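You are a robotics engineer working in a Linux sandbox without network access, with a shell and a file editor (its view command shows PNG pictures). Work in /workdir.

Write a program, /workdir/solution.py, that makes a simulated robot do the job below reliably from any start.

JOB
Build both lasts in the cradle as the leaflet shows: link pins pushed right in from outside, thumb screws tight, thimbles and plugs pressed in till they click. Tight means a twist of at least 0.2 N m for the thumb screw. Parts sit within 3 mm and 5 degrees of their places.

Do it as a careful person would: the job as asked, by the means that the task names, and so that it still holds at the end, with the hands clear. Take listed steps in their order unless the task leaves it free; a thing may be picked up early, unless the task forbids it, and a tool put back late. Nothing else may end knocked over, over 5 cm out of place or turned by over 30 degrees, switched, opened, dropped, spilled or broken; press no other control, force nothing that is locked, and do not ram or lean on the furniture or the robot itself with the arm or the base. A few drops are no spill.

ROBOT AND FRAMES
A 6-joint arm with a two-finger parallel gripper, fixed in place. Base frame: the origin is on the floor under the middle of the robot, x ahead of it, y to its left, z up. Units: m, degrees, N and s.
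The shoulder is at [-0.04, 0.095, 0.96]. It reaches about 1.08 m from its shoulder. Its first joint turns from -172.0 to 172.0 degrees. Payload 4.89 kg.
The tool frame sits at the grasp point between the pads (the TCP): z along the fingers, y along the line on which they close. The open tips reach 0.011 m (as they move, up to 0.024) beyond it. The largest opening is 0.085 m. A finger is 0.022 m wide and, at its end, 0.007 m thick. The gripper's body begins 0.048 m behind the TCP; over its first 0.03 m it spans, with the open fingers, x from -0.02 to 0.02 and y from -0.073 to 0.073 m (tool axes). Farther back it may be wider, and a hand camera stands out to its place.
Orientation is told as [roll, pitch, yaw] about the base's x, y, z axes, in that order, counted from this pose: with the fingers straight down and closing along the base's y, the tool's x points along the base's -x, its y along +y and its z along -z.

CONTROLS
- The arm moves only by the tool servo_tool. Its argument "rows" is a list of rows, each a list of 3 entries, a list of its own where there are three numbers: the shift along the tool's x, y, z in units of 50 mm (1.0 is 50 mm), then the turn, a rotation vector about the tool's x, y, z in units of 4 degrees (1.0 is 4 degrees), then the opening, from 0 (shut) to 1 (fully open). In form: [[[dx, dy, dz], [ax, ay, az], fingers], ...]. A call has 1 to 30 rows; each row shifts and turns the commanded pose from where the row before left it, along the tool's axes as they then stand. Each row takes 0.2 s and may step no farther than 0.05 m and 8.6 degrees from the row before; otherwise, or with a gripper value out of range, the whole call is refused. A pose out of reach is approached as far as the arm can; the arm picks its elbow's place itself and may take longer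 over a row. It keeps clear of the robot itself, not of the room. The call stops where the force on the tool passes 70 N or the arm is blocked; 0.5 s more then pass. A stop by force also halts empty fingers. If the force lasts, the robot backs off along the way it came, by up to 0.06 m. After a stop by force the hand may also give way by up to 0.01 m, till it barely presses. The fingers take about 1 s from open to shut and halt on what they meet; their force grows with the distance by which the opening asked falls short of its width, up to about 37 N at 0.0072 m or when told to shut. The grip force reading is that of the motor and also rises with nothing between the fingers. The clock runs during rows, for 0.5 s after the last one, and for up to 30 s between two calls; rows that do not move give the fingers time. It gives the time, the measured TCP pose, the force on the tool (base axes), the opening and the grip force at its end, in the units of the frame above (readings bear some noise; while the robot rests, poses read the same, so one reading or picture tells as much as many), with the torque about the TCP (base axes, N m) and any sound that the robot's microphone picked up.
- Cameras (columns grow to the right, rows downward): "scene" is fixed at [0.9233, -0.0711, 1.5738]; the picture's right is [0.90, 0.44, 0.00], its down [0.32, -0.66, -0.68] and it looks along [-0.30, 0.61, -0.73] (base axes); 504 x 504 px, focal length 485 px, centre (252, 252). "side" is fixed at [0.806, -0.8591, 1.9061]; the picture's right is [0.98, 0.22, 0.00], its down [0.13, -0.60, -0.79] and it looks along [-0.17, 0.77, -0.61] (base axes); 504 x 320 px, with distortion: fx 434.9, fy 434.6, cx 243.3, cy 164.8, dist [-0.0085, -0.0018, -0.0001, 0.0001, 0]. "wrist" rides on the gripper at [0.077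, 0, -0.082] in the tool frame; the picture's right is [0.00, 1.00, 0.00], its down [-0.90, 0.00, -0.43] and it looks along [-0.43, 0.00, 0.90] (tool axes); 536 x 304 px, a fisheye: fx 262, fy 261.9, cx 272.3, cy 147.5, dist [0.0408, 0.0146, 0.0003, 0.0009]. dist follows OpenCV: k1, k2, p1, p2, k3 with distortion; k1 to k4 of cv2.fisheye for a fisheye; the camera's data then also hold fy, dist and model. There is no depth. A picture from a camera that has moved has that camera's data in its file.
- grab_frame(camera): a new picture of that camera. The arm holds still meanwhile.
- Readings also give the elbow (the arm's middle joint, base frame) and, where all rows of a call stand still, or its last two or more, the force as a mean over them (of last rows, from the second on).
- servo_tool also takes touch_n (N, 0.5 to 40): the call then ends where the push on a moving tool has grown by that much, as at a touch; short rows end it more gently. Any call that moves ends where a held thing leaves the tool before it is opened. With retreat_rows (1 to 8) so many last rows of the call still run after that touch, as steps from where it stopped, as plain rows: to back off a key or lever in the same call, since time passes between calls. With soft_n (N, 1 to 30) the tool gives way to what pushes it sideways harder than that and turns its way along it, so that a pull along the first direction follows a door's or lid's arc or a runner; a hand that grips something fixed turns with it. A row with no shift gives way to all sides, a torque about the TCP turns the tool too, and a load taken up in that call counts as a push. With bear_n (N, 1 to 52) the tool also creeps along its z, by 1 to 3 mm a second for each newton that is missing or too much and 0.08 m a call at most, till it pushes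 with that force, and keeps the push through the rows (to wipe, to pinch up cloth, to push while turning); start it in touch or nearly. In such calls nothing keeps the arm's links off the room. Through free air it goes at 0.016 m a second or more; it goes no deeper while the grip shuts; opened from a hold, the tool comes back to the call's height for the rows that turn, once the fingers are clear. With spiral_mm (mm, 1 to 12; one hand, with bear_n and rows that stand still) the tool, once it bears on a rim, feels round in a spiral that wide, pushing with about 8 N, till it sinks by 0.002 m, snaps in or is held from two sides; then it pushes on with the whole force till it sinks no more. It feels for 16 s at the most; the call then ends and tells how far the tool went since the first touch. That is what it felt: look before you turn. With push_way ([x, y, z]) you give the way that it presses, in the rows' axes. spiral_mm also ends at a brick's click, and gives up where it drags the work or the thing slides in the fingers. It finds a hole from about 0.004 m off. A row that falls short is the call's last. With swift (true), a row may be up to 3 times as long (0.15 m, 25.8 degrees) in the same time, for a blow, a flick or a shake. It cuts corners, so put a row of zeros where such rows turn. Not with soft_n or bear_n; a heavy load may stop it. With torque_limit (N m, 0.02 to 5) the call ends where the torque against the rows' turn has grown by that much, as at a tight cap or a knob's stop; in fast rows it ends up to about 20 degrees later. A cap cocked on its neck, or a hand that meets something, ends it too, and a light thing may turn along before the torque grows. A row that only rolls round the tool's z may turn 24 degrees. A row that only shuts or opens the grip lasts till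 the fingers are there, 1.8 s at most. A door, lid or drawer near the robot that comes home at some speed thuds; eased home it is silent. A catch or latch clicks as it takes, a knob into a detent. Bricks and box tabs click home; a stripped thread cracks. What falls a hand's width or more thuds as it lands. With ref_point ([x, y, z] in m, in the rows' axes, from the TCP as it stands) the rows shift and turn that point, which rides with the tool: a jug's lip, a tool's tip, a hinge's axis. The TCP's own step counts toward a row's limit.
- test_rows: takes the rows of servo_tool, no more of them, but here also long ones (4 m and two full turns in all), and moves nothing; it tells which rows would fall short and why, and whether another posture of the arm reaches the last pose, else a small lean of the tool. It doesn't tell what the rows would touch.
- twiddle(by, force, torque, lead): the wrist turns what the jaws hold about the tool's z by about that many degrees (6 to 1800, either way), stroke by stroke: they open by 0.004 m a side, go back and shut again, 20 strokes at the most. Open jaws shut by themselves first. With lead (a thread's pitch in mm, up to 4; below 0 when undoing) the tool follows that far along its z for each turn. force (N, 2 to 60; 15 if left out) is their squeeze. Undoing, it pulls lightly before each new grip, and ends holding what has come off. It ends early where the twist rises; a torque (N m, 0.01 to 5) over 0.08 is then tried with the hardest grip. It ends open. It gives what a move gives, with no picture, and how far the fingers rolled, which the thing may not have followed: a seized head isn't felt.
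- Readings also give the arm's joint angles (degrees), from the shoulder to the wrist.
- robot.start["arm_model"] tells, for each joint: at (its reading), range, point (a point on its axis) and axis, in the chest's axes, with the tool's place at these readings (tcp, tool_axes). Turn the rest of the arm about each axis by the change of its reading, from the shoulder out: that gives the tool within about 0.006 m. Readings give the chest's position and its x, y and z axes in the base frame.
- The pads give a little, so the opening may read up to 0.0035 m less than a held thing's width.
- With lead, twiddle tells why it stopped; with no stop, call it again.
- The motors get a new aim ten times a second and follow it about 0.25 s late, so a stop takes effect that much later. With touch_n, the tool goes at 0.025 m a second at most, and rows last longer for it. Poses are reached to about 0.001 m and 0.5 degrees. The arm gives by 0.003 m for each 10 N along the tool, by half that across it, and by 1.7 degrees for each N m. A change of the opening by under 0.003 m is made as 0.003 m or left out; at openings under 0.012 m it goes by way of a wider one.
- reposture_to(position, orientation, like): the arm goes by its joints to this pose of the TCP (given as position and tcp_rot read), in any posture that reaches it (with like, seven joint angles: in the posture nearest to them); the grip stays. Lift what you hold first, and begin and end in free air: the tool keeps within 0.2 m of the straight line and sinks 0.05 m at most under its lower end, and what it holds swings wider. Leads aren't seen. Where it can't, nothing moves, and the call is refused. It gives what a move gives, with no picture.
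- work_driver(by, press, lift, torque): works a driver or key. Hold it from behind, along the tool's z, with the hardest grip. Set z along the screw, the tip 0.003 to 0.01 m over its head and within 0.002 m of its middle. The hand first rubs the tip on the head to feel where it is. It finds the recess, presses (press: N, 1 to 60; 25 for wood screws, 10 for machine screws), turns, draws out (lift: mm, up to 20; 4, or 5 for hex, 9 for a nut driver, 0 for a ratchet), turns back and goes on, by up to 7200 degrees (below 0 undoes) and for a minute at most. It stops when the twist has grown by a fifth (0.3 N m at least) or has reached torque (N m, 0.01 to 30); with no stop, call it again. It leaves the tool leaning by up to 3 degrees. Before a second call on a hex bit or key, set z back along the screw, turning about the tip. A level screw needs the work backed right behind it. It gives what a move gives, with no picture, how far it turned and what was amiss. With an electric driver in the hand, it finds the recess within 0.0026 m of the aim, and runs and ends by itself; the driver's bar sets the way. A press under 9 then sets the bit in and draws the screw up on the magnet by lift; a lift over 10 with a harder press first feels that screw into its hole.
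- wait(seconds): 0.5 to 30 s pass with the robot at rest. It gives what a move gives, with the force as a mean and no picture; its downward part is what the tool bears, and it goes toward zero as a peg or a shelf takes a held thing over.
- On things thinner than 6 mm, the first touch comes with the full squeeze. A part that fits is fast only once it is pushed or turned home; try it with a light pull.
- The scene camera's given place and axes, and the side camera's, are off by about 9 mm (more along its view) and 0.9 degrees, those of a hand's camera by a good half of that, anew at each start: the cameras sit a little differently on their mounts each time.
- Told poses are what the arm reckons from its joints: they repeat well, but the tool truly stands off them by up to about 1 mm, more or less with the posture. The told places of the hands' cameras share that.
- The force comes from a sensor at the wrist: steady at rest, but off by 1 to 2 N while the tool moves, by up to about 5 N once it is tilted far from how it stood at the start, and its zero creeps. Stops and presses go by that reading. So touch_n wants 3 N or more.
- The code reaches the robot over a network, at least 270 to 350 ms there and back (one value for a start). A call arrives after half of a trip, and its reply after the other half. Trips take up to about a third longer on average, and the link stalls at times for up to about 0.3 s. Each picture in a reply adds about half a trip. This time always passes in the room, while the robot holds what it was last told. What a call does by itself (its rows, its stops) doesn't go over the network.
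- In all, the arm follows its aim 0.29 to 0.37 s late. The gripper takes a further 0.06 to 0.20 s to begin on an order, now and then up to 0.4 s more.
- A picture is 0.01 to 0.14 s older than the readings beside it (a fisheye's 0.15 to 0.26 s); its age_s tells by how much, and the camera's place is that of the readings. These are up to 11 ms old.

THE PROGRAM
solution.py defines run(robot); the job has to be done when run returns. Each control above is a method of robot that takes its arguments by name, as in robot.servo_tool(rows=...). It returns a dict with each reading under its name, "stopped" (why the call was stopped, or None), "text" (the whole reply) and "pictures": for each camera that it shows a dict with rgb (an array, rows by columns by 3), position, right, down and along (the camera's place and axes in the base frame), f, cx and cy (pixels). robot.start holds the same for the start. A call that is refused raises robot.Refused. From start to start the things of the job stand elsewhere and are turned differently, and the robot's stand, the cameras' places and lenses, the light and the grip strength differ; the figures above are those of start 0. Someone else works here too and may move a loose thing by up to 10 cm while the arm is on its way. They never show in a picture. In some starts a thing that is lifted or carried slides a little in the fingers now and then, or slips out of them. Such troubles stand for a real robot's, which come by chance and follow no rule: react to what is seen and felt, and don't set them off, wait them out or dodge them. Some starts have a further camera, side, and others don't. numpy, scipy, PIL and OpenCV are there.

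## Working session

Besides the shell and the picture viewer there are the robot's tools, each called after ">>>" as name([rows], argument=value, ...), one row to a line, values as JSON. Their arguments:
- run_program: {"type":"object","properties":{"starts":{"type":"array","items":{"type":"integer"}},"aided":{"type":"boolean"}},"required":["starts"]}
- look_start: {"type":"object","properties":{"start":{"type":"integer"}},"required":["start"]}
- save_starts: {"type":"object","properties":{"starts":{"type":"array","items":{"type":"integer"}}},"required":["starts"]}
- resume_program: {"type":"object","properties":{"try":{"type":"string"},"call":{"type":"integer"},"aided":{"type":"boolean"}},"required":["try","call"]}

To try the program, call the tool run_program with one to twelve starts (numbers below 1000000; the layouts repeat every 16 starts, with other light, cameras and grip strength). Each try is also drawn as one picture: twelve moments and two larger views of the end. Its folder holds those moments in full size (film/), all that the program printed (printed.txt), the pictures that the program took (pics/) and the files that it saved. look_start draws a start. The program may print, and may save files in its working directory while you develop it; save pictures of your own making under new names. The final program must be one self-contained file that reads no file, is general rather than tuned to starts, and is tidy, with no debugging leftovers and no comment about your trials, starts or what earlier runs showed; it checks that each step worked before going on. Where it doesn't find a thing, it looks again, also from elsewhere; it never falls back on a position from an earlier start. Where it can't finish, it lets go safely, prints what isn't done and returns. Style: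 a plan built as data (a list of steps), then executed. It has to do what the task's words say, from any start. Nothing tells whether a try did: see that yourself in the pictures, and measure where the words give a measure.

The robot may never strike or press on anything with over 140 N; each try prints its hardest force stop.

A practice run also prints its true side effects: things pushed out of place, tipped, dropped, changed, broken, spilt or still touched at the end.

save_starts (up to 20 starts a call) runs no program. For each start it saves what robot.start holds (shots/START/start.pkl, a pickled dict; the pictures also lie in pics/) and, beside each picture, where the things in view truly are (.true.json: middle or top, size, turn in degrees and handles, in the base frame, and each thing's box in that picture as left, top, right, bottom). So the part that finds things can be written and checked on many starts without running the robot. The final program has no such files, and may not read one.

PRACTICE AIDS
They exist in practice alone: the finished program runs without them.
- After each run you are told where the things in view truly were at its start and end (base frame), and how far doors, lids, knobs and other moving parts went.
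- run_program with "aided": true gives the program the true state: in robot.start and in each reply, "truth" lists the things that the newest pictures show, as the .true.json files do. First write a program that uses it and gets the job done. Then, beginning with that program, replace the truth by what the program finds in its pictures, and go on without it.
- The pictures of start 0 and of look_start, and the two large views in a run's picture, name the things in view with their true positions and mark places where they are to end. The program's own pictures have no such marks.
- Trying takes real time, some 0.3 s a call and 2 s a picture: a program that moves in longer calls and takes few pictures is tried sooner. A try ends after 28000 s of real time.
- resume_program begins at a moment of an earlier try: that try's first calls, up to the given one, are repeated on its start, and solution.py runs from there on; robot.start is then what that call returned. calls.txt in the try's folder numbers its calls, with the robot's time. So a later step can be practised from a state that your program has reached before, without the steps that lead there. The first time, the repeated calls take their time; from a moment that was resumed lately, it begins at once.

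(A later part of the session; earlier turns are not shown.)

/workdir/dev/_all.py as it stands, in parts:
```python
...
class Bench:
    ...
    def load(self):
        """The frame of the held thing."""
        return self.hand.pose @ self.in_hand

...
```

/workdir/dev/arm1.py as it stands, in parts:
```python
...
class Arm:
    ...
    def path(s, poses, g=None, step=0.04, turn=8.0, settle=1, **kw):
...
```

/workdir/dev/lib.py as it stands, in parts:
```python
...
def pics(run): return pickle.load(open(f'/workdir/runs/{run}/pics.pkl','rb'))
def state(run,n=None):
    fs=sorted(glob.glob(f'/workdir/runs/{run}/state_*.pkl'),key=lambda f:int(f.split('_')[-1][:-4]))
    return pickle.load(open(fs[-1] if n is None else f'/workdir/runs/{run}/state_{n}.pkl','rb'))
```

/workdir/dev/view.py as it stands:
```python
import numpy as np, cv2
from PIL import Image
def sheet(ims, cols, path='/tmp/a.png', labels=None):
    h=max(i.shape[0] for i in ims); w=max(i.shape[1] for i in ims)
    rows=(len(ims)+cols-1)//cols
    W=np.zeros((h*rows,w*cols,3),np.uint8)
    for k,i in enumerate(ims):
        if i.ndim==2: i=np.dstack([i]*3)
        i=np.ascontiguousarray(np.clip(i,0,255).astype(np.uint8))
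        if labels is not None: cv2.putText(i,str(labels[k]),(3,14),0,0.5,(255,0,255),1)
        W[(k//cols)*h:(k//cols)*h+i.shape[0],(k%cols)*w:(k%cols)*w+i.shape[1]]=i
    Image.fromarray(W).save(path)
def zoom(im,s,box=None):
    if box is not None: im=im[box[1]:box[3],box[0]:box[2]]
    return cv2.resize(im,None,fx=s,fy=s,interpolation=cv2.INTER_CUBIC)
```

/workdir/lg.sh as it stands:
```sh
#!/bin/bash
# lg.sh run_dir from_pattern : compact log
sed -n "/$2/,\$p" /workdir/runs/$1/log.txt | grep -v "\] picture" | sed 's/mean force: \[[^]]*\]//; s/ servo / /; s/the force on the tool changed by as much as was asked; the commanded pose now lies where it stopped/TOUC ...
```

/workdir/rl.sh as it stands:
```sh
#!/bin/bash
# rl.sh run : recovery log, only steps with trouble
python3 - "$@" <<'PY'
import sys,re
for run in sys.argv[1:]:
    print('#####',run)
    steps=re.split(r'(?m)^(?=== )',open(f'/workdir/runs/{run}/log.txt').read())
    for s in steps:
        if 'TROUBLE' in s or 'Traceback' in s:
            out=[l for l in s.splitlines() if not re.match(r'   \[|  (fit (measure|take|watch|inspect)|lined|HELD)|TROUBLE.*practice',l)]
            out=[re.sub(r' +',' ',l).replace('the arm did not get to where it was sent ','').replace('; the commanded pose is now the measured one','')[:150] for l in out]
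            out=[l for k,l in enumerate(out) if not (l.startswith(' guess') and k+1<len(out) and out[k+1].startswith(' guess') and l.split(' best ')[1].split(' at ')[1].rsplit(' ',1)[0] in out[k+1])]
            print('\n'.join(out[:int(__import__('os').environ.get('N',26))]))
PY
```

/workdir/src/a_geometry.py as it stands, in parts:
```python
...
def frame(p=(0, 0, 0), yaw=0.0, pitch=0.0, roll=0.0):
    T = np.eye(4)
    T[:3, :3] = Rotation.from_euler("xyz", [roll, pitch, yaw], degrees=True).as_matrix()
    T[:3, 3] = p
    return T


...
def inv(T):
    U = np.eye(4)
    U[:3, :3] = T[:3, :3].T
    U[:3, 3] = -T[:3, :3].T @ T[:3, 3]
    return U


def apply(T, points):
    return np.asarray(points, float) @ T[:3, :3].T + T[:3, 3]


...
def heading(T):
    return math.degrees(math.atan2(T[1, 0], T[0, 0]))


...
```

>>> run_program(starts=[16,17,18,19,20,21,22,23], aided=true)

```text
start 16: the program ran to its end; ended at 778 s after 299 calls; force stops 0; side effects: none; picture: runs/029_start16/film.png
truly, at the start (base frame, m): left forepart middle [0.4, 0.735, 0.768], turned 54.0 degrees; heel part middle [0.326, 0.596, 0.787], turned -124.0 degrees; cone block middle [0.487, 0.946, 0.763], turned 17.0 degrees; link plate middle [0.229, 0.708, 0.772], turned 46.0 degrees; link pin middle [0.155, 0.77, 0.774], turned -44.0 degrees; link pin middle [0.188, 0.738, 0.774], turned -44.0 degrees; right forepart middle [0.72, 0.463, 0.768], turned 48.0 degrees; heel part middle [0.393, 0.495, 0.787], turned -26.0 degrees; cone block middle [0.913, 0.476, 0.763], turned 29.0 degrees; link plate middle [0.807, 0.213, 0.772], turned 55.0 degrees; link pin middle [0.724, 0.263, 0.774], turned -35.0 degrees; link pin middle [0.761, 0.237, 0.774],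 turned -35.0 degrees; thumb screw middle [0.214, 0.827, 0.774], turned -44.0 degrees; steel thimble middle [0.247, 0.795, 0.764], turned -44.0 degrees; size plug middle [0.28, 0.763, 0.763], turned -44.0 degrees; thumb screw middle [0.774, 0.329, 0.774], turned -35.0 degrees
truly, at the end (base frame, m): left forepart middle [0.563, 0.681, 0.776], turned 45.0 degrees; heel part middle [0.475, 0.595, 0.795], turned 45.0 degrees; cone block middle [0.487, 0.946, 0.763], turned 17.0 degrees; link plate middle [0.509, 0.629, 0.792], turned 45.0 degrees; link pin middle [0.514, 0.65, 0.783], turned -134.0 degrees; link pin middle [0.488, 0.623, 0.783], turned -135.0 degrees; right forepart middle [0.645, 0.599, 0.776], turned 45.0 degrees; heel part middle [0.56, 0.511, 0.795], turned 45.0 degrees; cone block middle [0.913, 0.476, 0.763], turned 29.0 degrees; link plate middle [0.594, 0.545, 0.792], turned 45.0 degrees; link pin middle [0.588, 0.525, 0.783], turned 47.0 degrees; link pin middle [0.614, 0.549, 0.783], turned 44.0 degrees; thumb screw middle [0.214, 0.827, 0.774], turned -44.0 degrees; steel thimble middle [0.247, 0.795, 0.764], turned -44.0 degrees; size plug middle [0.279, 0.763, 0.763], turned -44.0 degrees; thumb screw middle [0.774, 0.329, 0.774], turned -35.0 degrees
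Trouble: the cone block can't be gripped where it lies
Trouble: the cone block can't be gripped where it lies
Trouble: the cone block can't be gripped where it lies
Trouble: the cone block can't be gripped where it lies
Trouble: the cone block can't be gripped where it lies
NOT DONE set on the left cone block

start 17: the program ran to its end; ended at 1311 s after 394 calls; force stops 0; side effects: none; picture: runs/029_start17/film.png
truly, at the start (base frame, m): left forepart middle [0.365, 0.751, 0.768], turned 54.0 degrees; heel part middle [0.228, 0.633, 0.787], turned 48.0 degrees; cone block middle [0.265, 0.864, 0.763], turned 69.0 degrees; link plate middle [0.14, 0.673, 0.772], turned 43.0 degrees; link pin middle [0.068, 0.738, 0.774], turned -47.0 degrees; link pin middle [0.1, 0.705, 0.774], turned -47.0 degrees; right forepart middle [0.65, 0.45, 0.768], turned 53.0 degrees; heel part middle [0.534, 0.324, 0.787], turned 30.0 degrees; cone block middle [0.79, 0.401, 0.763], turned 55.0 degrees; link plate middle [0.718, 0.164, 0.772], turned 56.0 degrees; link pin middle [0.634, 0.212, 0.774], turned -34.0 degrees; link pin middle [0.672, 0.186, 0.774], turned -34.0 degrees; thumb screw middle [0.13, 0.793, 0.774], turned -47.0 degrees; steel thimble middle [0.162, 0.759, 0.764], turned -47.0 degrees; size plug middle [0.193, 0.726, 0.763], turned -47.0 degrees; thumb screw middle [0.682, 0.278, 0.774], turned -34.0 degrees
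truly, at the end (base frame, m): left forepart middle [0.456, 0.645, 0.776], turned 45.0 degrees; heel part middle [0.369, 0.56, 0.795], turned 44.0 degrees; cone block middle [0.412, 0.602, 0.82], turned 45.0 degrees; link plate middle [0.402, 0.593, 0.792], turned 45.0 degrees; link pin middle [0.407, 0.614, 0.783], turned -134.0 degrees; link pin middle [0.383, 0.588, 0.783], turned -137.0 degrees; right forepart middle [0.54, 0.563, 0.776], turned 45.0 degrees; heel part middle [0.453, 0.475, 0.795], turned 45.0 degrees; cone block middle [0.497, 0.518, 0.82], turned 45.0 degrees; link plate middle [0.487, 0.509, 0.792], turned 45.0 degrees; link pin middle [0.481, 0.489, 0.783], turned 47.0 degrees; link pin middle [0.508, 0.514, 0.783], turned 44.0 degrees; thumb screw middle [0.435, 0.626, 0.82], turned -69.0 degrees; steel thimble middle [0.359, 0.55, 0.831], turned -47.0 degrees; size plug middle [0.479, 0.665, 0.788], turned -45.0 degrees; thumb screw middle [0.52, 0.542, 0.82], turned -67.0 degrees

start 18: the program ran to its end; ended at 1400 s after 430 calls; force stops 0; side effects: none; picture: runs/029_start18/film.png
truly, at the start (base frame, m): left forepart middle [0.521, 0.71, 0.768], turned 58.0 degrees; heel part middle [0.39, 0.597, 0.787], turned 43.0 degrees; cone block middle [0.495, 0.856, 0.763], turned 45.0 degrees; link plate middle [0.257, 0.643, 0.772], turned 43.0 degrees; link pin middle [0.186, 0.709, 0.774], turned -47.0 degrees; link pin middle [0.217, 0.675, 0.774], turned -47.0 degrees; right forepart middle [0.77, 0.374, 0.768], turned 38.0 degrees; heel part middle [0.395, 0.443, 0.787], turned 157.0 degrees; cone block middle [0.918, 0.336, 0.763], turned 56.0 degrees; link plate middle [0.822, 0.115, 0.772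], turned 43.0 degrees; link pin middle [0.751, 0.181, 0.774], turned -47.0 degrees; link pin middle [0.782, 0.147, 0.774], turned -47.0 degrees; thumb screw middle [0.248, 0.763, 0.774], turned -47.0 degrees; steel thimble middle [0.28, 0.728, 0.764], turned -47.0 degrees; size plug middle [0.311, 0.695, 0.763], turned -47.0 degrees; thumb screw middle [0.813, 0.235, 0.774], turned -47.0 degrees
truly, at the end (base frame, m): left forepart middle [0.599, 0.577, 0.776], turned 46.0 degrees; heel part middle [0.511, 0.489, 0.795], turned 44.0 degrees; cone block middle [0.555, 0.533, 0.82], turned 45.0 degrees; link plate middle [0.545, 0.523, 0.792], turned 45.0 degrees; link pin middle [0.55, 0.545, 0.783], turned -133.0 degrees; link pin middle [0.525, 0.517, 0.783], turned -137.0 degrees; right forepart middle [0.681, 0.492, 0.776], turned 45.0 degrees; heel part middle [0.594, 0.405, 0.795], turned 44.0 degrees; cone block middle [0.638, 0.447, 0.82], turned 44.0 degrees; link plate middle [0.628, 0.438, 0.792], turned 44.0 degrees; link pin middle [0.622, 0.418, 0.783], turned 46.0 degrees; link pin middle [0.649, 0.442, 0.783], turned 43.0 degrees; thumb screw middle [0.578, 0.557, 0.82], turned -76.0 degrees; steel thimble middle [0.501, 0.48, 0.831], turned -46.0 degrees; size plug middle [0.621, 0.597, 0.788], turned -44.0 degrees; thumb screw middle [0.661, 0.47, 0.82], turned -76.0 degrees
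Trouble: the fingers did not close on the right forepart

start 19: the program ran to its end; ended at 1306 s after 418 calls; force stops 0; side effects: none; picture: runs/029_start19/film.png
truly, at the start (base frame, m): left forepart middle [0.444, 0.772, 0.768], turned 51.0 degrees; heel part middle [0.368, 0.636, 0.787], turned 33.0 degrees; cone block middle [0.371, 0.842, 0.763], turned 52.0 degrees; link plate middle [0.216, 0.718, 0.772], turned 41.0 degrees; link pin middle [0.147, 0.786, 0.774], turned -49.0 degrees; link pin middle [0.177, 0.751, 0.774], turned -49.0 degrees; right forepart middle [0.719, 0.439, 0.768], turned 46.0 degrees; heel part middle [0.591, 0.336, 0.787], turned 154.0 degrees; cone block middle [0.891, 0.496, 0.763], turned 32.0 degrees; link plate middle [0.759, 0.174, 0.772], turned 65.0 degrees; link pin middle [0.668, 0.208, 0.774], turned -25.0 degrees; link pin middle [0.71, 0.189, 0.774], turned -25.0 degrees; thumb screw middle [0.21, 0.838, 0.774], turned -49.0 degrees; steel thimble middle [0.241, 0.803, 0.764], turned -49.0 degrees; size plug middle [0.271, 0.769, 0.763], turned -49.0 degrees; thumb screw middle [0.705, 0.282, 0.774], turned -25.0 degrees
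truly, at the end (base frame, m): left forepart middle [0.527, 0.645, 0.776], turned 45.0 degrees; heel part middle [0.44, 0.559, 0.795], turned 45.0 degrees; cone block middle [0.484, 0.602, 0.82], turned 46.0 degrees; link plate middle [0.473, 0.593, 0.792], turned 46.0 degrees; link pin middle [0.478, 0.614, 0.783], turned -134.0 degrees; link pin middle [0.453, 0.587, 0.783], turned -136.0 degrees; right forepart middle [0.61, 0.563, 0.776], turned 45.0 degrees; heel part middle [0.524, 0.475, 0.795], turned 45.0 degrees; cone block middle [0.568, 0.519, 0.82], turned 46.0 degrees; link plate middle [0.558, 0.509, 0.792], turned 45.0 degrees; link pin middle [0.552, 0.489, 0.783], turned 46.0 degrees; link pin middle [0.579, 0.513, 0.783], turned 44.0 degrees; thumb screw middle [0.506, 0.626, 0.82], turned -78.0 degrees; steel thimble middle [0.43, 0.55, 0.831], turned -45.0 degrees; size plug middle [0.55, 0.665, 0.788], turned -45.0 degrees; thumb screw middle [0.59, 0.542, 0.82], turned -78.0 degrees
Trouble: the heel part is not where it was

start 20: the program ran to its end; ended at 1678 s after 500 calls; force stops 0; side effects: none; picture: runs/029_start20/film.png
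truly, at the start (base frame, m): left forepart middle [0.399, 0.784, 0.768], turned 43.0 degrees; heel part middle [0.293, 0.684, 0.787], turned 54.0 degrees; cone block middle [0.3, 0.888, 0.763], turned 49.0 degrees; link plate middle [0.189, 0.723, 0.772], turned 40.0 degrees; link pin middle [0.122, 0.792, 0.774], turned -50.0 degrees; link pin middle [0.152, 0.757, 0.774], turned -50.0 degrees; right forepart middle [0.677, 0.496, 0.768], turned 36.0 degrees; heel part middle [0.387, 0.435, 0.787], turned -52.0 degrees; cone block middle [0.822, 0.443, 0.763], turned 72.0 degrees; link plate middle [0.675, 0.203, 0.772], turned 25.0 degrees; link pin middle [0.628, 0.288, 0.774], turned -65.0 degrees; link pin middle [0.647, 0.247, 0.774], turned -65.0 degrees; thumb screw middle [0.187, 0.843, 0.774], turned -50.0 degrees; steel thimble middle [0.217, 0.807, 0.764], turned -50.0 degrees; size plug middle [0.246, 0.772, 0.763], turned -50.0 degrees; thumb screw middle [0.704, 0.32, 0.774], turned -65.0 degrees
truly, at the end (base frame, m): left forepart middle [0.492, 0.681, 0.776], turned 45.0 degrees; heel part middle [0.404, 0.594, 0.795], turned 45.0 degrees; cone block middle [0.448, 0.637, 0.82], turned 46.0 degrees; link plate middle [0.438, 0.628, 0.792], turned -135.0 degrees; link pin middle [0.443, 0.649, 0.783], turned -133.0 degrees; link pin middle [0.418, 0.622, 0.783], turned -136.0 degrees; right forepart middle [0.576, 0.599, 0.776], turned 45.0 degrees; heel part middle [0.49, 0.512, 0.795], turned 45.0 degrees; cone block middle [0.535, 0.554, 0.82], turned 45.0 degrees; link plate middle [0.524, 0.545, 0.792], turned 45.0 degrees; link pin middle [0.518, 0.526, 0.783], turned 46.0 degrees; link pin middle [0.545, 0.549, 0.783], turned 43.0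 degrees; thumb screw middle [0.471, 0.661, 0.82], turned -66.0 degrees; steel thimble middle [0.395, 0.585, 0.831], turned -46.0 degrees; size plug middle [0.514, 0.701, 0.788], turned -45.0 degrees; thumb screw middle [0.557, 0.578, 0.82], turned -66.0 degrees
Trouble: the heel part is not where it was
Trouble: the arm did not get to where it was sent (stopped in row 21: the held thing left the tool; the commanded pose is now the measured one)
Trouble: the arm did not get to where it was sent (stopped in row 6: the held thing left the tool; the commanded pose is now the measured one)

start 21: the program ran to its end; ended at 1316 s after 396 calls; force stops 0; side effects: none; picture: runs/029_start21/film.png
truly, at the start (base frame, m): left forepart middle [0.416, 0.821, 0.768], turned 41.0 degrees; heel part middle [0.267, 0.7, 0.787], turned 69.0 degrees; cone block middle [0.3, 0.886, 0.763], turned 19.0 degrees; link plate middle [0.139, 0.748, 0.772], turned 38.0 degrees; link pin middle [0.075, 0.82, 0.774], turned -52.0 degrees; link pin middle [0.103, 0.784, 0.774], turned -52.0 degrees; right forepart middle [0.704, 0.505, 0.768], turned 51.0 degrees; heel part middle [0.485, 0.371, 0.787], turned 150.0 degrees; cone block middle [0.795, 0.389, 0.763], turned 57.0 degrees; link plate middle [0.657, 0.251, 0.772], turned 51.0 degrees; link pin middle [0.578, 0.306, 0.774], turned -39.0 degrees; link pin middle [0.614, 0.277, 0.774], turned -39.0 degrees; thumb screw middle [0.142, 0.868, 0.774], turned -52.0 degrees; steel thimble middle [0.17, 0.831, 0.764], turned -52.0 degrees; size plug middle [0.198, 0.795, 0.763], turned -52.0 degrees; thumb screw middle [0.631, 0.368, 0.774], turned -39.0 degrees
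truly, at the end (base frame, m): left forepart middle [0.491, 0.681, 0.776], turned 46.0 degrees; heel part middle [0.404, 0.594, 0.795], turned 46.0 degrees; cone block middle [0.448, 0.637, 0.82], turned 46.0 degrees; link plate middle [0.438, 0.628, 0.792], turned 46.0 degrees; link pin middle [0.442, 0.649, 0.783], turned -133.0 degrees; link pin middle [0.418, 0.622, 0.783], turned -136.0 degrees; right forepart middle [0.575, 0.598, 0.776], turned 45.0 degrees; heel part middle [0.488, 0.51, 0.795], turned 45.0 degrees; cone block middle [0.533, 0.553, 0.82], turned 46.0 degrees; link plate middle [0.523, 0.544, 0.792], turned 45.0 degrees; link pin middle [0.516, 0.524, 0.783], turned 45.0 degrees; link pin middle [0.544, 0.549, 0.783], turned 44.0 degrees; thumb screw middle [0.47, 0.661, 0.82], turned -74.0 degrees; steel thimble middle [0.395, 0.584, 0.831], turned -45.0 degrees; size plug middle [0.514, 0.701, 0.788], turned -45.0 degrees; thumb screw middle [0.556, 0.577, 0.82], turned -73.0 degrees

start 22: the program ran to its end; ended at 1399 s after 429 calls; force stops 0; side effects: none; picture: runs/029_start22/film.png
truly, at the start (base frame, m): left forepart middle [0.219, 0.702, 0.768], turned 36.0 degrees; heel part middle [0.139, 0.576, 0.787], turned 135.0 degrees; cone block middle [0.374, 0.846, 0.763], turned 52.0 degrees; link plate middle [0.088, 0.714, 0.772], turned 49.0 degrees; link pin middle [0.01, 0.771, 0.774], turned -41.0 degrees; link pin middle [0.045, 0.741, 0.774], turned -41.0 degrees; right forepart middle [0.601, 0.484, 0.768], turned 45.0 degrees; heel part middle [0.474, 0.325, 0.787], turned 42.0 degrees; cone block middle [0.668, 0.391, 0.763], turned 37.0 degrees; link plate middle [0.579, 0.182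, 0.772], turned 37.0 degrees; link pin middle [0.515, 0.255, 0.774], turned -53.0 degrees; link pin middle [0.543, 0.218, 0.774], turned -53.0 degrees; thumb screw middle [0.065, 0.832, 0.774], turned -41.0 degrees; steel thimble middle [0.101, 0.801, 0.764], turned -41.0 degrees; size plug middle [0.135, 0.772, 0.763], turned -41.0 degrees; thumb screw middle [0.582, 0.302, 0.774], turned -53.0 degrees
truly, at the end (base frame, m): left forepart middle [0.386, 0.646, 0.776], turned 45.0 degrees; heel part middle [0.298, 0.559, 0.795], turned 45.0 degrees; cone block middle [0.343, 0.603, 0.82], turned 46.0 degrees; link plate middle [0.332, 0.593, 0.792], turned 46.0 degrees; link pin middle [0.336, 0.615, 0.783], turned -134.0 degrees; link pin middle [0.312, 0.587, 0.783], turned -135.0 degrees; right forepart middle [0.469, 0.562, 0.776], turned 45.0 degrees; heel part middle [0.383, 0.474, 0.795], turned 46.0 degrees; cone block middle [0.426, 0.517, 0.82], turned 44.0 degrees; link plate middle [0.416, 0.508, 0.792], turned 45.0 degrees; link pin middle [0.41, 0.489, 0.783], turned 47.0 degrees; link pin middle [0.437, 0.512, 0.783], turned 44.0 degrees; thumb screw middle [0.365, 0.626, 0.82], turned -70.0 degrees; steel thimble middle [0.289, 0.549, 0.831], turned -46.0 degrees; size plug middle [0.409, 0.666, 0.788], turned -45.0 degrees; thumb screw middle [0.449, 0.541, 0.82], turned -68.0 degrees
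Trouble: the heel part stands 2.9 mm and 0.6 degrees off its place

start 23: the program ran to its end; ended at 1456 s after 432 calls; force stops 0; side effects: none; picture: runs/029_start23/film.png
truly, at the start (base frame, m): left forepart middle [0.444, 0.755, 0.768], turned 38.0 degrees; heel part middle [0.294, 0.588, 0.787], turned -119.0 degrees; cone block middle [0.361, 0.854, 0.763], turned 31.0 degrees; link plate middle [0.236, 0.7, 0.772], turned 67.0 degrees; link pin middle [0.144, 0.732, 0.774], turned -23.0 degrees; link pin middle [0.187, 0.714, 0.774], turned -23.0 degrees; right forepart middle [0.744, 0.475, 0.768], turned 51.0 degrees; heel part middle [0.374, 0.416, 0.787], turned 120.0 degrees; cone block middle [0.848, 0.418, 0.763], turned 35.0 degrees; link plate middle [0.683, 0.228, 0.772], turned 53.0 degrees; link pin middle [0.602, 0.28, 0.774], turned -37.0 degrees; link pin middle [0.639, 0.252, 0.774], turned -37.0 degrees; thumb screw middle [0.179, 0.806, 0.774], turned -23.0 degrees; steel thimble middle [0.222, 0.788, 0.764], turned -23.0 degrees; size plug middle [0.264, 0.77, 0.763], turned -23.0 degrees; thumb screw middle [0.653, 0.344, 0.774], turned -37.0 degrees
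truly, at the end (base frame, m): left forepart middle [0.527, 0.646, 0.776], turned 46.0 degrees; heel part middle [0.44, 0.559, 0.795], turned 45.0 degrees; cone block middle [0.484, 0.603, 0.82], turned 46.0 degrees; link plate middle [0.473, 0.593, 0.792], turned 45.0 degrees; link pin middle [0.478, 0.614, 0.783], turned -133.0 degrees; link pin middle [0.454, 0.587, 0.783], turned -136.0 degrees; right forepart middle [0.61, 0.563, 0.776], turned 46.0 degrees; heel part middle [0.524, 0.475, 0.795], turned 45.0 degrees; cone block middle [0.568, 0.518, 0.82], turned 46.0 degrees; link plate middle [0.558, 0.509, 0.792], turned 45.0 degrees; link pin middle [0.552, 0.489, 0.783], turned 46.0 degrees; link pin middle [0.579, 0.514, 0.783], turned 44.0 degrees; thumb screw middle [0.506, 0.626, 0.82], turned 58.0 degrees; steel thimble middle [0.431, 0.549, 0.831], turned -44.0 degrees; size plug middle [0.549, 0.667, 0.788], turned -44.0 degrees; thumb screw middle [0.591, 0.542, 0.82], turned -78.0 degrees
Trouble: the arm did not get to where it was sent (stopped in row 6: the held thing left the tool; the commanded pose is now the measured one)
```

```bash
cd /workdir; N=14 ./rl.sh 029_start16 029_start18 029_start19 029_start20 029_start22 029_start23; grep -h "SLID" runs/029_*/log.txt | head -20
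```

```text
##### 029_start16
== STEP 12 [226] set on the left cone block
 MAKE ROOM cone block
TROUBLE [228] the cone block can't be gripped where it lies
 SURVEY 229 {'cone block': 1}
 MAKE ROOM cone block
TROUBLE [245] the cone block can't be gripped where it lies
 SURVEY 246 {'cone block': 1}
 MAKE ROOM cone block
TROUBLE [262] the cone block can't be gripped where it lies
 SURVEY 263 {'cone block': 1}
 MAKE ROOM cone block
TROUBLE [279] the cone block can't be gripped where it lies
 SURVEY 280 {'cone block': 1}
 MAKE ROOM cone block
##### 029_start18
== STEP 3 [38] set in the right forepart
 TAKE right forepart at [26, -205, 20] w=82 cost=-100 lean=0 err [-1. 0.5 0.9] 0.1 tilt 0
TROUBLE [44] the fingers did not close on the right forepart
 SURVEY 45 {'right forepart': 1}
 TAKE right forepart at [108, -224, 20] w=82 cost=-100 lean=0 err [-0.7 0.5 0.9] 0.1 tilt 0
 letgo right forepart [ 0.3 -0.3 0.2 -0. -0. -0.2] at [46, -59, 28]
##### 029_start19
== STEP 5 [75] set in the right heel part
TROUBLE [77] the heel part is not where it was
 SURVEY 78 {}
 TAKE heel part at [-174, -225, 39] w=54 cost=-100 lean=0 err [ 0.4 -0.2 1.1] 0.0 tilt 0
 letgo heel part [ 0.3 -0.3 0.1 0.1 0. 0.1] at [-75, -60, 47]
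##### 029_start20
== STEP 5 [74] set in the right heel part
TROUBLE [76] the heel part is not where it was
 SURVEY 77 {}
 TAKE heel part at [-186, -116, 39] w=54 cost=-100 lean=0 err [ 0.9 -0.6 1.2] 0.3 tilt 0
 letgo heel part [ 0.3 -0.4 1.7 -0.1 -0.4 -0.2] at [-75, -60, 47]
== STEP 6 [114] put in the left link plate
 TAKE link plate at [-137, 301, 24] w=6 cost=-100 lean=0 err [-0.3 -0.9 0.7] -0.5 tilt 0
TROUBLE [119] (stopped in row 21: the held thing left the tool)
 letgo link plate [0. 0. 0. 0. 0. 0.] at [-50, 109, 106]
 SURVEY 122 {'link plate': 1}
 guess link plate near [-105, 173, -6] views 6 best 0.49 at [-106, 171, -6] 1s
 LYING link plate s=0.77 n=379 at [-106, 171, -5] z-axis [-0.73 -0.68 -0. ] err [0.7 0.7 0.5] -179.9 tilt 90
 TAKE link plate at [-106, 171, -5] w=58 cost=21 lean=38 err [-0.7 -0.7 0.5] 0.1 tilt 90
 letgo link plate [-0.5 -1.2 0.8 0.1 -0.2 0.2] at [-100, 200, 14]
 guess link plate near [-100, 200, 12] views 6 best 0.43 at [-100, 200, 12] 1s
 LYING link plate s=0.78 n=307 at [-99, 199, 14] z-axis [ 0. -0. 1.] err [-0.4 0.3 0.7] 0.2 tilt 0
 TAKE link plate at [-99, 199, 14] w=6 cost=-100 lean=0 err [-0.4 0.3 0.7] 0.2 tilt 0
TROUBLE [172] (stopped in row 6: the held thing left the tool)
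 letgo link plate [0. 0. 0. 0. 0. 0.] at [-56, 187, 34]
##### 029_start22
== STEP 20 [349] square up the left last
TROUBLE [369] the heel part stands 2.9 mm and 0.6 degrees off its place
 SURVEY 370 {}
##### 029_start23
== STEP 14 [254] tighten the left thumb screw
 TAKE thumb screw at [-85, 418, 26] w=26 cost=-100 lean=0 err [ 0.3 -1.3 0.2] 90.0 tilt 0
TROUBLE [259] (stopped in row 6: the held thing left the tool)
 letgo thumb screw [0. 0. 0. 0. 0. 0.] at [-80, 398, 74]
 SURVEY 262 {'thumb screw': 1}
 guess thumb screw near [-129, 527, 0] views 6 best 1.11 at [-129, 527, 0] 1s
 LYING thumb screw s=0.79 n=271 at [-129, 527, 1] z-axis [ 0.9 -0.39 0.2 ] err [-0.7 0.9 1.6] -72.7 tilt 80
 TAKE thumb screw at [-129, 527, 1] w=26 cost=0 lean=26 err [-0.5 1. 1.6] -34.7 tilt 80
 letgo thumb screw [-4.2 -1.3 6.6 0.2 -0.1 30.2] at [18, 59, 73]
  HELD plug [307] truth-belief in tool [  1.9 113.6  22.5] tilt 0 SLID
  HELD thimble [341] truth-belief in tool [ -1.2 121.4  40.8] tilt 0 SLID
  HELD plug [341] truth-belief in tool [ -4.  113.   20.8] tilt 0 SLID
  HELD plug [325] truth-belief in tool [ -1.3 114.1  22.5] tilt 0 SLID
  HELD thimble [361] truth-belief in tool [  2.4 118.2  40.4] tilt 0 SLID
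  HELD link plate [225] truth-belief in tool [0.2 0.1 2.8] tilt 0 SLID
  HELD cone block [341] truth-belief in tool [-1.3 -2.   4.5] tilt 3 SLID
  HELD plug [411] truth-belief in tool [  0.9 113.   21.2] tilt 0 SLID
  HELD thimble [446] truth-belief in tool [ -1.2 120.9  40.2] tilt 0 SLID
  HELD plug [309] truth-belief in tool [ -4.  114.4  19.6] tilt 0 SLID
  HELD thimble [341] truth-belief in tool [ -1.1 119.6  39.3] tilt 0 SLID
  HELD plug [305] truth-belief in tool [ -4.6 113.2  21.4] tilt 0 SLID
  HELD thimble [340] truth-belief in tool [ -0.1 117.1  39.5] tilt 0 SLID
  HELD thumb screw [295] truth-belief in tool [ 1.9 -1.   4.2] tilt 4 SLID
  HELD plug [348] truth-belief in tool [ -3.4 115.6  21.8] tilt 0 SLID
  HELD thimble [380] truth-belief in tool [  0.9 120.6  39.9] tilt 0 SLID
```

```bash
cd /workdir && for s in 17 18 19 20 21 22 23; do echo "-- $s"; grep TRUTH runs/029_start$s/log.txt | grep -E "forepart|heel|cone" | sed 's/  TRUTH //; s/ tilt.*//' | tr '\n' ';'; echo; done; cat dev/t52.py | head -60; ls shots
```

```text
-- 17
left forepart [45.5 58.6 27.2] yaw 0;heel part [-76.2  60.1  46.2] yaw -1;cone block [-16.1  59.4  71.2] yaw 0;right forepart [ 46.8 -58.8  27.2] yaw 0;heel part [-76.9 -59.4  46.2] yaw 0;cone block [-15.4 -60.1  71.2] yaw 0;
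-- 18
left forepart [49.6 59.2 27.6] yaw 1;heel part [-74.9  59.1  46.6] yaw -1;cone block [-12.7  59.2  71.6] yaw 0;right forepart [ 47.5 -58.9  27.6] yaw 0;heel part [-75.6 -58.9  46.6] yaw -1;cone block [-14.7 -60.3  71.6] yaw -1;
-- 19
left forepart [46.6 58.3 27.4] yaw 0;heel part [-75.8  58.9  46.4] yaw 0;cone block [-14.2  58.2  71.4] yaw 1;right forepart [ 47.3 -58.4  27.4] yaw 0;heel part [-75.7 -59.9  46.4] yaw 0;cone block [-13.5 -59.8  71.4] yaw 1;
-- 20
left forepart [47.5 58.4 27.3] yaw 0;heel part [-76.3  59.1  46.3] yaw 0;cone block [-14.7  58.4  71.3] yaw 1;right forepart [ 48.9 -58.9  27.3] yaw 0;heel part [-73.4 -59.7  46.3] yaw 0;cone block [-11.9 -61.8  71.3] yaw 0;
-- 21
left forepart [47.4 60.4 28.4] yaw 1;heel part [-75.6  60.3  47.4] yaw 1;cone block [-14.1  59.6  72.4] yaw 1;right forepart [ 48.2 -57.7  28.4] yaw 0;heel part [-75.5 -58.5  47.4] yaw 0;cone block [-13.3 -59.9  72.4] yaw 1;
-- 22
left forepart [48.6 58.6 28.2] yaw 0;heel part [-75.1  59.5  47.2] yaw 0;cone block [-12.2  58.7  72.2] yaw 1;right forepart [ 47.8 -59.5  28.2] yaw 0;heel part [-75.2 -60.7  47.2] yaw 1;cone block [-14.4 -60.8  72.2] yaw -1;
-- 23
left forepart [46.9 60.4 27.6] yaw 1;heel part [-76.1  60.4  46.6] yaw 0;cone block [-13.9  60.4  71.6] yaw 1;right forepart [ 47.  -56.9  27.6] yaw 1;heel part [-76.1 -58.4  46.6] yaw 0;cone block [-14.5 -59.1  71.6] yaw 1;
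exec(open('lib.py').read())
# offline: things that have rolled up against something; can the planner get them?
import sys
from scipy.spatial import cKDTree
rng=np.random.default_rng(int(sys.argv[1]))
class H: pass
def world(run,step):
    fs=sorted(glob.glob(f'/workdir/runs/{run}/state_*.pkl'),key=lambda f:int(f.split('_')[-1][:-4]))
    s=[q for q in (pickle.load(open(f,'rb')) for f in fs) if q['index']==step][0]
    b=Builder(H()); b.cradle=s['cradle']; b.things=[Thing(d['kind'],d['T'],built=d['built'],side=d['side']) for d in s['things']]
    for t,d in zip(b.things,s['things']):
        if isinstance(d['tray'],tuple): t.tray=b.things[d['tray'][1]]; t.in_tray=[U for k,U in IN_TRAY+TRAY_FITTINGS if np.allclose(U,d['in_tray'])][0]
    if not b.loose('pin support'): b.things+=[Thing(k,t.T@U,t,U) for t in b.loose('tray') for k,U in TRAY_FITTINGS]
    return b
ATT={'link plate':frame(roll=90),'link pin':frame(pitch=4.5),'thumb screw':frame(pitch=78),'thimble':frame(pitch=84),'plug':frame(pitch=90)}
STEPS={'link plate':[(6,'joint'),(7,'joint')],'link pin':[(8,'forepart'),(9,'forepart'),(10,'heel part'),(11,'heel part')],'thumb screw':[(14,'forepart'),(15,'forepart')],'plug':[(16,'forepart'),(17,'forepart')],'thimble':[(18,'heel part'),(19,'heel part')]}
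def sample(kind):
    step,host=STEPS[kind][rng.integers(len(STEPS[kind]))]; side=1 if step%2==0 else -1
    b=world(rng.choice(['021_start2','022_start3','022_start4','024_start5','024_start6','026_start10']),step); seat=b.seat(kind,side,host)
    t=max(b.loose(kind),key=lambda t:side*t.middle@b.cradle[:3,1]); home=t.middle; t.tray=None; sh=t.shape; room=b.obstacles(t)
    pts=np.vstack([apply(o.T,o.shape._skin(0.002)) for o in b.others(t) if o.kind not in('tray slot','tray hole')])
    while True:
        U=frame(yaw=rng.uniform(0,360))@ATT[kind]@frame(-sh.middle); U=shifted(U,-Z*apply(U,sh.corners)[:,2].min())
        p=home+(seat[:3,3]-home)*rng.uniform(0,1)+rng.normal(0,.025,3); p[2]=b.top[2,3]; U=shifted(U,p)
        hs=room.heights[room.chart.cells(apply(U,sh.skin))]
        if hs.max()<0.0225 and np.ptp(hs)<0.001: U=shifted(U,Z*hs.max()); level=hs.max(); break
    tree=cKDTree(pts[pts[:,2]>b.top[2,3]+level+0.002]); ax=U[:3,:3]@ROUND.get(kind,X); way=unit(np.cross(Z,ax))*rng.choice([-1,1]); skin=sh._skin(0.002)
    for k in range(60):
        V=shifted(U,way*0.001); q=apply(V,skin)
        if tree.query(q)[0].min()<0.0012 or room.heights[room.chart.cells(apply(V,sh.middle))]<level-0.001: break
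        U=V
    t.T=U; near=min(b.others(t),key=lambda o:cKDTree(apply(o.T,o.shape.skin)[apply(o.T,o.shape.skin)[:,2]>b.top[2,3]+level+0.002].reshape(-1,3).tolist()+[[9,9,9]]).query(apply(U,sh.skin))[0].min())
    return b,t,seat,level,k<59,near.kind
def plan(b,t,seat):
    kind=t.kind; moves=''
    for _ in range(6):
        room=b.obstacles(t); target=seat
        if kind=='link pin': tr,U=min(b.vacancies(kind),key=lambda p:norm(p[0].middle-t.middle)); target=tr.T@U
        d=direct_move(kind,t.T,target,room); m=d or detour(kind,t.T,target,room,HANDLING[kind].rests)
        if not m:
            b.inspect=lambda o:None; st={}
            b.take=lambda o,g:st.update(o=o); b.set_down=lambda spot:(setattr(st['o'],'T',spot),setattr(st['o'],'tray',None))
            try: b.make_room(t,target); moves+=f"R({st['o'].kind[-5:]}) "; continue
            except Trouble: return moves+'X'
        tw,g,goal=m; moves+=f"{'D' if d else 'd'}{angle((tw@g.T)[:3,2],-Z):.0f}w{g.width:.0f} "
        if d: return moves
        t.T=goal
    return moves+'X'
if __name__=='__main__':
  for kind in sys.argv[2].split(','):
    res=Counter(); bad=[]
    for trial in range(int(sys.argv[3])):
        b,t,seat,level,touch,near=sample(kind); p=(apply(inv(b.cradle),t.middle)*1e3).round().astype(int).tolist(); T=t.T.copy(); t0=time.time(); m=plan(b,t,seat)
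        res['X' if 'X' in m else 'R' if 'R' in m else m[0]]+=1
        if 'X' in m or 'R' in m: print('  ',kind,p,f'level {level*1e3:.0f}',near if touch else 'free',f'axis {(b.cradle[:3,:3].T@T[:3,:3]@ROUND.get(kind,X)).round(1)}',m,f'{time.time()-t0:.0f}s',flush=True)
    print(kind,dict(res),flush=True)
0
1
10
11
12
13
14
15
2
3
4
5
6
7
8
9
```

```bash
cd /workdir && python - <<'EOF'
import pickle,json,glob
c=pickle.load(open('dev/cradles.pkl','rb')); print(type(c), str(c)[:600])
d=json.load(open(glob.glob('shots/0/pics/*scene.true.json')[0])); print(json.dumps(d)[:1500])
EOF
grep -l cradles.pkl dev/*.py; ./lg.sh 029_start22 "STEP 20" 200 | head -60
```

```text
<class 'dict'> {0: array([[ 0.69154493, -0.72233345,  0.        ,  0.55867394],
       [ 0.72233345,  0.69154493,  0.        ,  0.60624377],
       [ 0.        ,  0.        ,  1.        ,  0.746     ],
       [ 0.        ,  0.        ,  0.        ,  1.        ]]), 1: array([[ 0.69787385, -0.7162207 ,  0.        ,  0.46898286],
       [ 0.7162207 ,  0.69787385,  0.        ,  0.58281096],
       [ 0.        ,  0.        ,  1.        ,  0.746     ],
       [ 0.        ,  0.        ,  0.        ,  1.        ]]), 2: array([[ 0.71189589, -0.70228501,  0.        ,  0.61276222],
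       [ 0.70228501,  0.71189589,  0.
{"time_s": 0.0, "things": [{"name": "left forepart", "centre": [0.4, 0.735, 0.768], "size": [0.15, 0.082, 0.057], "yaw": 54.0, "tilt": 0, "foot_top_z": [0.74, 0.797], "box": [169, 182, 229, 216]}, {"name": "heel part", "centre": [0.326, 0.596, 0.787], "size": [0.095, 0.057, 0.095], "yaw": -124.0, "tilt": 0, "foot_top_z": [0.74, 0.835], "box": [122, 190, 166, 234]}, {"name": "cone block", "centre": [0.487, 0.946, 0.763], "size": [0.106, 0.059, 0.045], "yaw": 17.0, "tilt": 0, "foot_top_z": [0.74, 0.785], "box": [245, 147, 285, 172]}, {"name": "link plate", "centre": [0.229, 0.708, 0.772], "size": [0.058, 0.006, 0.044], "yaw": 46.0, "tilt": 0, "foot_top_z": [0.75, 0.794], "box": [125, 171, 150, 187]}, {"name": "link pin", "centre": [0.155, 0.77, 0.774], "size": [0.014, 0.014, 0.061], "yaw": -44.0, "tilt": 90, "foot_top_z": [0.766, 0.782], "box": [116, 156, 139, 164]}, {"name": "link pin", "centre": [0.188, 0.738, 0.774], "size": [0.014, 0.014, 0.061], "yaw": -44.0, "tilt": 90, "foot_top_z": [0.766, 0.782], "box": [119, 166, 143, 174]}, {"name": "right forepart", "centre": [0.72, 0.463, 0.768], "size": [0.15, 0.082, 0.057], "yaw": 48.0, "tilt": 0, "foot_top_z": [0.74, 0.797], "box": [235, 298, 307, 345]}, {"name": "heel part", "centre": [0.393, 0.495, 0.787], "size": [0.095, 0.057, 0.095], "yaw": -26.0, "tilt": 0, "foot_top_z": [0.74, 0.835], "box": [128, 224, 168, 280]}, {"name": "cone block", "centre": [0.913, 0.476, 0.763], "size": [0.106, 0.059, 0.045], "yaw": 29.0, "tilt": 0
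dev/t1.py
dev/t22.py
== STEP 20 [349] square up the left last
 [350] 1191s 12 p=[354.5,615.8,865.7] r=[0.0,15.1,45.0] F=[0.1,1.2,0.2] o=60.3 g=0.0 
 fit measure left forepart v=[ 0.2 -0.1 0. 0. 0. -0.2] s=0.95 n=108 at [-27. 60.4 0.3] err [-0.6 0.5 0.3] -0.6 tilt 0
 fit measure heel part v=[-0.5 -0.1 0. 0. 0. 0.1] s=0.99 n=86 at [-29.3 58.7 -0. ] err [-1. -0.7 0.3] -0.9 tilt 0
 [352] 1195s 11 p=[403.5,661.8,821.4] r=[-0.1,0.0,45.0] F=[0.0,0.1,0.7] o=85.3 g=0.0 
 [353] 1198s 14 {'touch_n': 5} p=[403.7,662.1,787.1] r=[-0.1,0.0,45.0] F=[0.0,0.5,0.3] o=85.3 g=0.0 
 [354] 1201s 1 p=[403.6,661.9,787.8] r=[0.1,-0.1,44.8] F=[0.2,1.7,3.0] o=70.8 g=13.8 
 [355] 1202s 1 p=[403.7,661.8,786.6] r=[0.1,-0.1,44.8] F=[-0.4,0.5,0.3] o=85.3 g=0.0 
 [356] 1206s 15 p=[288.3,550.5,843.5] r=[0.1,-0.1,44.8] F=[0.1,0.1,0.8] o=65.2 g=0.0 
 [357] 1210s 14 {'touch_n': 5} p=[288.8,550.8,808.9] r=[0.1,-0.1,44.8] F=[0.4,0.2,0.9] o=65.2 g=0.0 
 [358] 1212s 1 p=[289.0,550.6,809.2] r=[0.0,-0.1,44.8] F=[0.5,-0.2,3.5] o=50.4 g=20.3 
 [359] 1214s 1 p=[288.9,550.6,808.5] r=[0.1,-0.1,44.8] F=[0.4,0.3,0.8] o=65.9 g=0.0 
 [360] 1218s 12 p=[319.5,590.8,832.3] r=[0.1,-0.1,44.8] F=[-0.1,0.1,0.8] o=80.8 g=0.0 
 [361] 1221s 14 {'touch_n': 5} p=[319.6,591.0,797.7] r=[0.1,-0.1,44.8] F=[0.1,0.7,0.5] o=80.8 g=0.0 
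 [362] 1224s 1 p=[319.8,591.2,798.1] r=[0.1,0.1,44.6] F=[0.0,3.8,1.9] o=65.7 g=13.8 
 [363] 1225s 1 p=[319.5,591.3,797.0] r=[0.0,-0.2,44.9] F=[0.0,0.6,0.3] o=81.2 g=0.0 
 [364] 1228s 10 p=[333.1,605.2,831.7] r=[0.0,-0.2,44.9] F=[0.4,0.7,0.6] o=84.0 g=0.1 
 [365] 1232s 14 {'touch_n': 5} p=[333.2,605.4,797.3] r=[0.0,-0.2,44.9] F=[-0.2,0.5,0.8] o=84.0 g=0.1 
 [366] 1238s 1 p=[333.1,605.5,797.7] r=[0.1,0.1,45.1] F=[-0.5,-0.2,3.3] o=68.5 g=13.5 
 [367] 1240s 1 p=[333.3,605.4,796.8] r=[0.1,0.1,45.1] F=[0.0,1.0,0.7] o=84.0 g=0.0 
 [368] 1243s 10 p=[354.1,615.7,866.9] r=[0.0,14.8,45.1] F=[0.1,1.0,-0.1] o=60.1 g=0.1 
 fit measure left forepart v=[-0.4 -1.4 0. 0. 0. -0.4] s=0.92 n=109 at [-27.4 59.5 -0.1] err [-0.9 0.4 0.3] -0.0 tilt 0
 fit measure heel part v=[-0.8 -0.1 0. 0. 0. -0.5] s=0.91 n=91 at [-30.1 58.2 -0.6] err [-1.7 -0.8 0.3] -0.5 tilt 0
TROUBLE [369] the heel part stands 2.9 mm and 0.6 degrees off its place
 [370] 1245s 3 p=[354.1,615.7,895.9] r=[0.0,14.8,45.1] F=[-0.1,1.1,-0.9] o=60.1 g=0.2 
 SURVEY 370 {}
 [371] 1249s 14 p=[167.1,743.9,1019.9] r=[0.0,10.0,70.2] F=[1.1,-0.3,0.0] o=84.8 g=0.1 
 [373] 1254s 15 p=[143.4,768.9,1020.6] r=[0.0,10.0,20.3] F=[0.6,0.6,-0.7] o=84.8 g=0.1 
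 [375] 1258s 16 p=[322.2,499.4,1020.8] r=[-0.1,10.0,45.1] F=[0.1,0.7,-0.4] o=84.8 g=0.0 
 [377] 1263s 16 p=[591.4,320.0,1022.2] r=[-0.2,10.1,69.9] F=[-0.2,0.3,-0.1] o=84.8 g=0.1 
 [379] 1268s 15 p=[567.6,344.1,1021.0] r=[0.1,10.0,20.0] F=[0.2,0.2,-0.1] o=84.8 g=0.1 
 [381] 1273s 17 p=[354.1,615.3,866.1] r=[-0.1,14.8,44.8] F=[0.0,0.7,-0.2] o=60.1 g=0.0 
 fit measure left forepart v=[ 0. 0.2 0. 0. 0. -0.2] s=0.93 n=109 at [-27.3 59.9 -0.3] err [-0.9 0.6 0.3] -0.2 tilt 0
 fit measure heel part v=[-0.1 0.1 0. 0. 0. 0.2] s=0.94 n=94 at [-30.2 58.4 -0.4] err [-1.9 -0.7 0.3] -0.3 tilt 0
 [383] 1277s 11 p=[438.8,530.3,866.4] r=[-0.1,14.8,44.8] F=[0.7,0.8,0.3] o=60.1 g=0.0 
 fit measure right forepart v=[-0.3 -2. 0. 0. 0. -2.6] s=0.95 n=117 at [-27.5 -60.8 -0.3] err [-1. 0.6 0.3] 0.7 tilt 0
 fit measure heel part v=[-0.7 0.2 0. 0. 0. 0.2] s=0.91 n=72 at [-29.8 -58.1 1.3] err [-1.3 0.2 0.3] 0.4 tilt 0
 [385] 1281s 11 p=[354.0,616.2,865.8] r=[-0.1,14.8,44.8] F=[0.0,0.6,0.0] o=60.1 g=0.1 
 fit measure left forepart v=[-0.2 0.1 0. 0. 0. 0.1] s=0.94 n=111 at [-27.5 59.9 -0.2] err [-1.1 0.7 0.3] -0.1 tilt 0
 fit measure heel part v=[ 0.6 0.3 0. 0. 0. -0. ] s=0.97 n=88 at [-29.7 58.7 -0.4] err [-1.3 -0.5 0.3] -0.4 tilt 0
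 [387] 1284s 11 p=[403.0,661.3,821.6] r=[-0.1,0.0,44.8] F=[0.8,0.1,0.9] o=84.8 g=0.1 
 [388] 1288s 14 {'touch_n': 5} p=[403.0,661.8,786.9] r=[-0.1,0.0,44.8] F=[-0.1,0.3,0.7] o=84.8 g=0.1 
 [389] 1291s 1 p=[403.1,661.7,787.1] r=[-0.1,0.0,44.8] F=[-0.1,0.1,0.8] o=71.5 g=16.6 
 [390] 1293s 5 {'touch_n': 10} p=[403.8,662.4,787.0] r=[0.0,0.1,44.9] F=[-1.3,-1.2,0.9] o=71.5 g=15.9 
 [391] 1294s 1 p=[403.8,662.5,787.0] r=[0.0,0.1,44.9] F=[-0.2,-0.2,0.6] o=85.3 g=0.1 
 [392] 1298s 15 p=[289.0,550.8,844.2] r=[0.0,0.1,44.9] F=[-0.1,0.6,0.2] o=65.9 g=0.1 
 [393] 1302s 14 {'touch_n': 5} p=[288.9,550.8,809.4] r=[0.0,0.1,44.9] F=[-0.6,0.2,0.5] o=65.9 g=0.0 
 [394] 1304s 1 p=[289.1,550.3,809.7] r=[-0.1,0.1,44.8] F=[0.2,-0.1,0.4] o=50.4 g=20.7 
 [395] 1306s 1 p=[289.1,550.3,809.7] r=[-0.1,0.1,44.8] F=[-0.2,0.0,0.1] o=65.7 g=0.0 
 [396] 1309s 12 p=[319.6,591.1,832.6] r=[-0.1,0.1,44.8] F=[0.3,-0.1,0.3] o=81.6 g=0.0 
 [397] 1313s 14 {'touch_n': 5} p=[319.6,591.4,797.8] r=[-0.1,0.1,44.8] F=[-0.1,0.3,0.1] o=81.6 g=0.1 
 [398] 1316s 1 p=[319.7,591.5,798.2] r=[0.1,0.0,44.7] F=[0.7,3.5,-0.3] o=65.7 g=13.8 
 [399] 1317s 1 p=[319.5,591.2,798.1] r=[0.1,0.0,45.2] F=[0.2,0.2,0.5] o=81.2 g=0.0 
 [400] 1320s 10 p=[333.1,605.3,832.7] r=[0.1,0.0,45.2] F=[0.4,0.3,0.6] o=84.0 g=0.0 
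 [401] 1324s 14 {'touch_n': 5} p=[333.4,605.7,797.9] r=[0.1,0.0,45.2] F=[0.0,0.0,0.6] o=84.0 g=0.1 
 [402] 1330s 1 p=[333.1,605.6,798.3] r=[0.2,-0.1,45.0] F=[0.0,-0.4,3.0] o=68.5 g=13.8 
 [403] 1332s 1 p=[333.1,605.9,797.2] r=[-0.1,0.3,45.0] F=[0.5,0.1,0.5] o=83.6 g=0.1 
 [404] 1334s 10 p=[354.3,615.7,866.6] r=[0.1,14.9,45.1] F=[0.5,0.7,0.2] o=59.6 g=0.2 
 fit measure left forepart v=[ 1. -0. 0. 0. 0. -0.3] s=0.91 n=110 at [-26.5 60.2 -0.4] err [-0.8 -0. 0.3] -0.4 tilt 0
 fit measure heel part v=[-0.4 -0.1 0. 0. 0. -0.1] s=0.89 n=90 at [-30.1 58.5 -0.5] err [-1.7 -0.6 0.3] -0.5 tilt 0
```

```bash
cd /workdir/dev && cat > t60.py <<'EOF'
exec(open('lib.py').read())
import os,sys
R=frame(yaw=45)
rows=[]
for d in sorted(glob.glob('../runs/0[23][0-9]_*')):
    run=os.path.basename(d)
    if run<sys.argv[1]: continue
    try: s=state(run); P=pics(run)
    except Exception: continue
    c=apply(inv(R),s['cradle'][:3,3])*1e3
    out=f"{run} {c[:2].round(1)} {heading(s['cradle'])-45:.2f}"
    g=np.round((c[:2]-np.array([43,0]))/50)*50
    rows.append(c[:2]-g)
    if s['index']>=21 and P[-1]['truth']:
        for t in P[-1]['truth']:
            if 'part' in t['name'] or 'cone' in t['name']:
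                p=apply(inv(R),t['centre'])*1e3; out+=f" {t['name'][:2]}{(p[:2]-g).round(1).tolist()}/{t['yaw']-45:.0f}"
    print(out)
print(np.mean(rows,0),np.std(rows,0))
EOF
python t60.py 021
```

```text
021_start2 [782.1 -75.2] -0.00
022_start3 [782.5  25.3] 0.02
022_start4 [782.3  74.5] 0.09
023_start12 [731.9  25.3] 0.01
023_start2 [782.1 -75.2] -0.03
023_start7 [782.   24.5] 0.06
023_start9 [732.8 -25.5] -0.02
024_start10 [781.8 -24.2] 0.15
024_start11 [830.2  24. ] 0.19
024_start5 [782.2  75.2] 0.07
024_start6 [682.5 124.5] -0.06
024_start8 [782.7 -24.8] 0.00
026_start10 [781.8 -24.1] 0.18 le[81.6, 33.9]/0 he[-43.6, 34.6]/-1 co[18.6, 34.6]/0 ri[80.9, -82.7]/1 he[-42.9, -84.9]/0 co[18.6, -85.6]/2
026_start11 [830.2  23.9] 0.19
026_start8 [782.6 -24.9] -0.02
027_start11 [830.2  23.9] 0.19
028_start1 [732.   75.9] 0.11
028_start5 [782.2  75.2] 0.07
028_start9 [732.8 -25.5] -0.01
029_start16 [832.   24.8] -0.03
029_start17 [733.1  75. ] 0.04 le[78.5, 33.6]/0 he[-43.1, 35.1]/-1 co[17.0, 34.4]/0 ri[79.9, -83.7]/0 he[-43.8, -84.4]/0 co[17.7, -85.2]/0
029_start18 [782.  -74.7] -0.02 le[81.6, 34.4]/1 he[-42.9, 34.4]/-1 co[19.3, 34.4]/0 ri[79.4, -83.6]/0 he[-43.6, -83.6]/-1 co[17.2, -85.1]/-1
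029_start19 [782.1  25.2] -0.03 le[78.7, 33.4]/0 he[-43.6, 34.1]/0 co[17.9, 33.4]/1 ri[79.4, -83.2]/0 he[-43.6, -84.6]/0 co[18.6, -84.6]/1
029_start20 [781.9  75.2] -0.02 le[79.4, 33.6]/0 he[-44.3, 34.4]/0 co[17.2, 33.6]/1 ri[80.9, -83.7]/0 he[-41.5, -84.4]/0 co[20.0, -86.6]/0
029_start21 [781.3  74. ] -0.05 le[78.7, 84.4]/1 he[-44.3, 84.4]/1 co[17.2, 83.6]/1 ri[79.4, -33.7]/0 he[-44.3, -34.4]/0 co[17.9, -35.9]/1
029_start22 [681.1 125.2] 0.06 le[79.7, 33.8]/0 he[-44.0, 34.6]/0 co[18.9, 33.8]/1 ri[79.0, -84.2]/0 he[-44.0, -85.7]/1 co[16.8, -85.7]/-1
029_start23 [782.5  23.7] -0.02 le[79.4, 84.1]/1 he[-43.6, 84.1]/0 co[18.6, 84.1]/1 ri[79.4, -33.2]/1 he[-43.6, -34.6]/0 co[17.9, -35.4]/1
[31.96 -1.06] [ 0.75 24.49]
```

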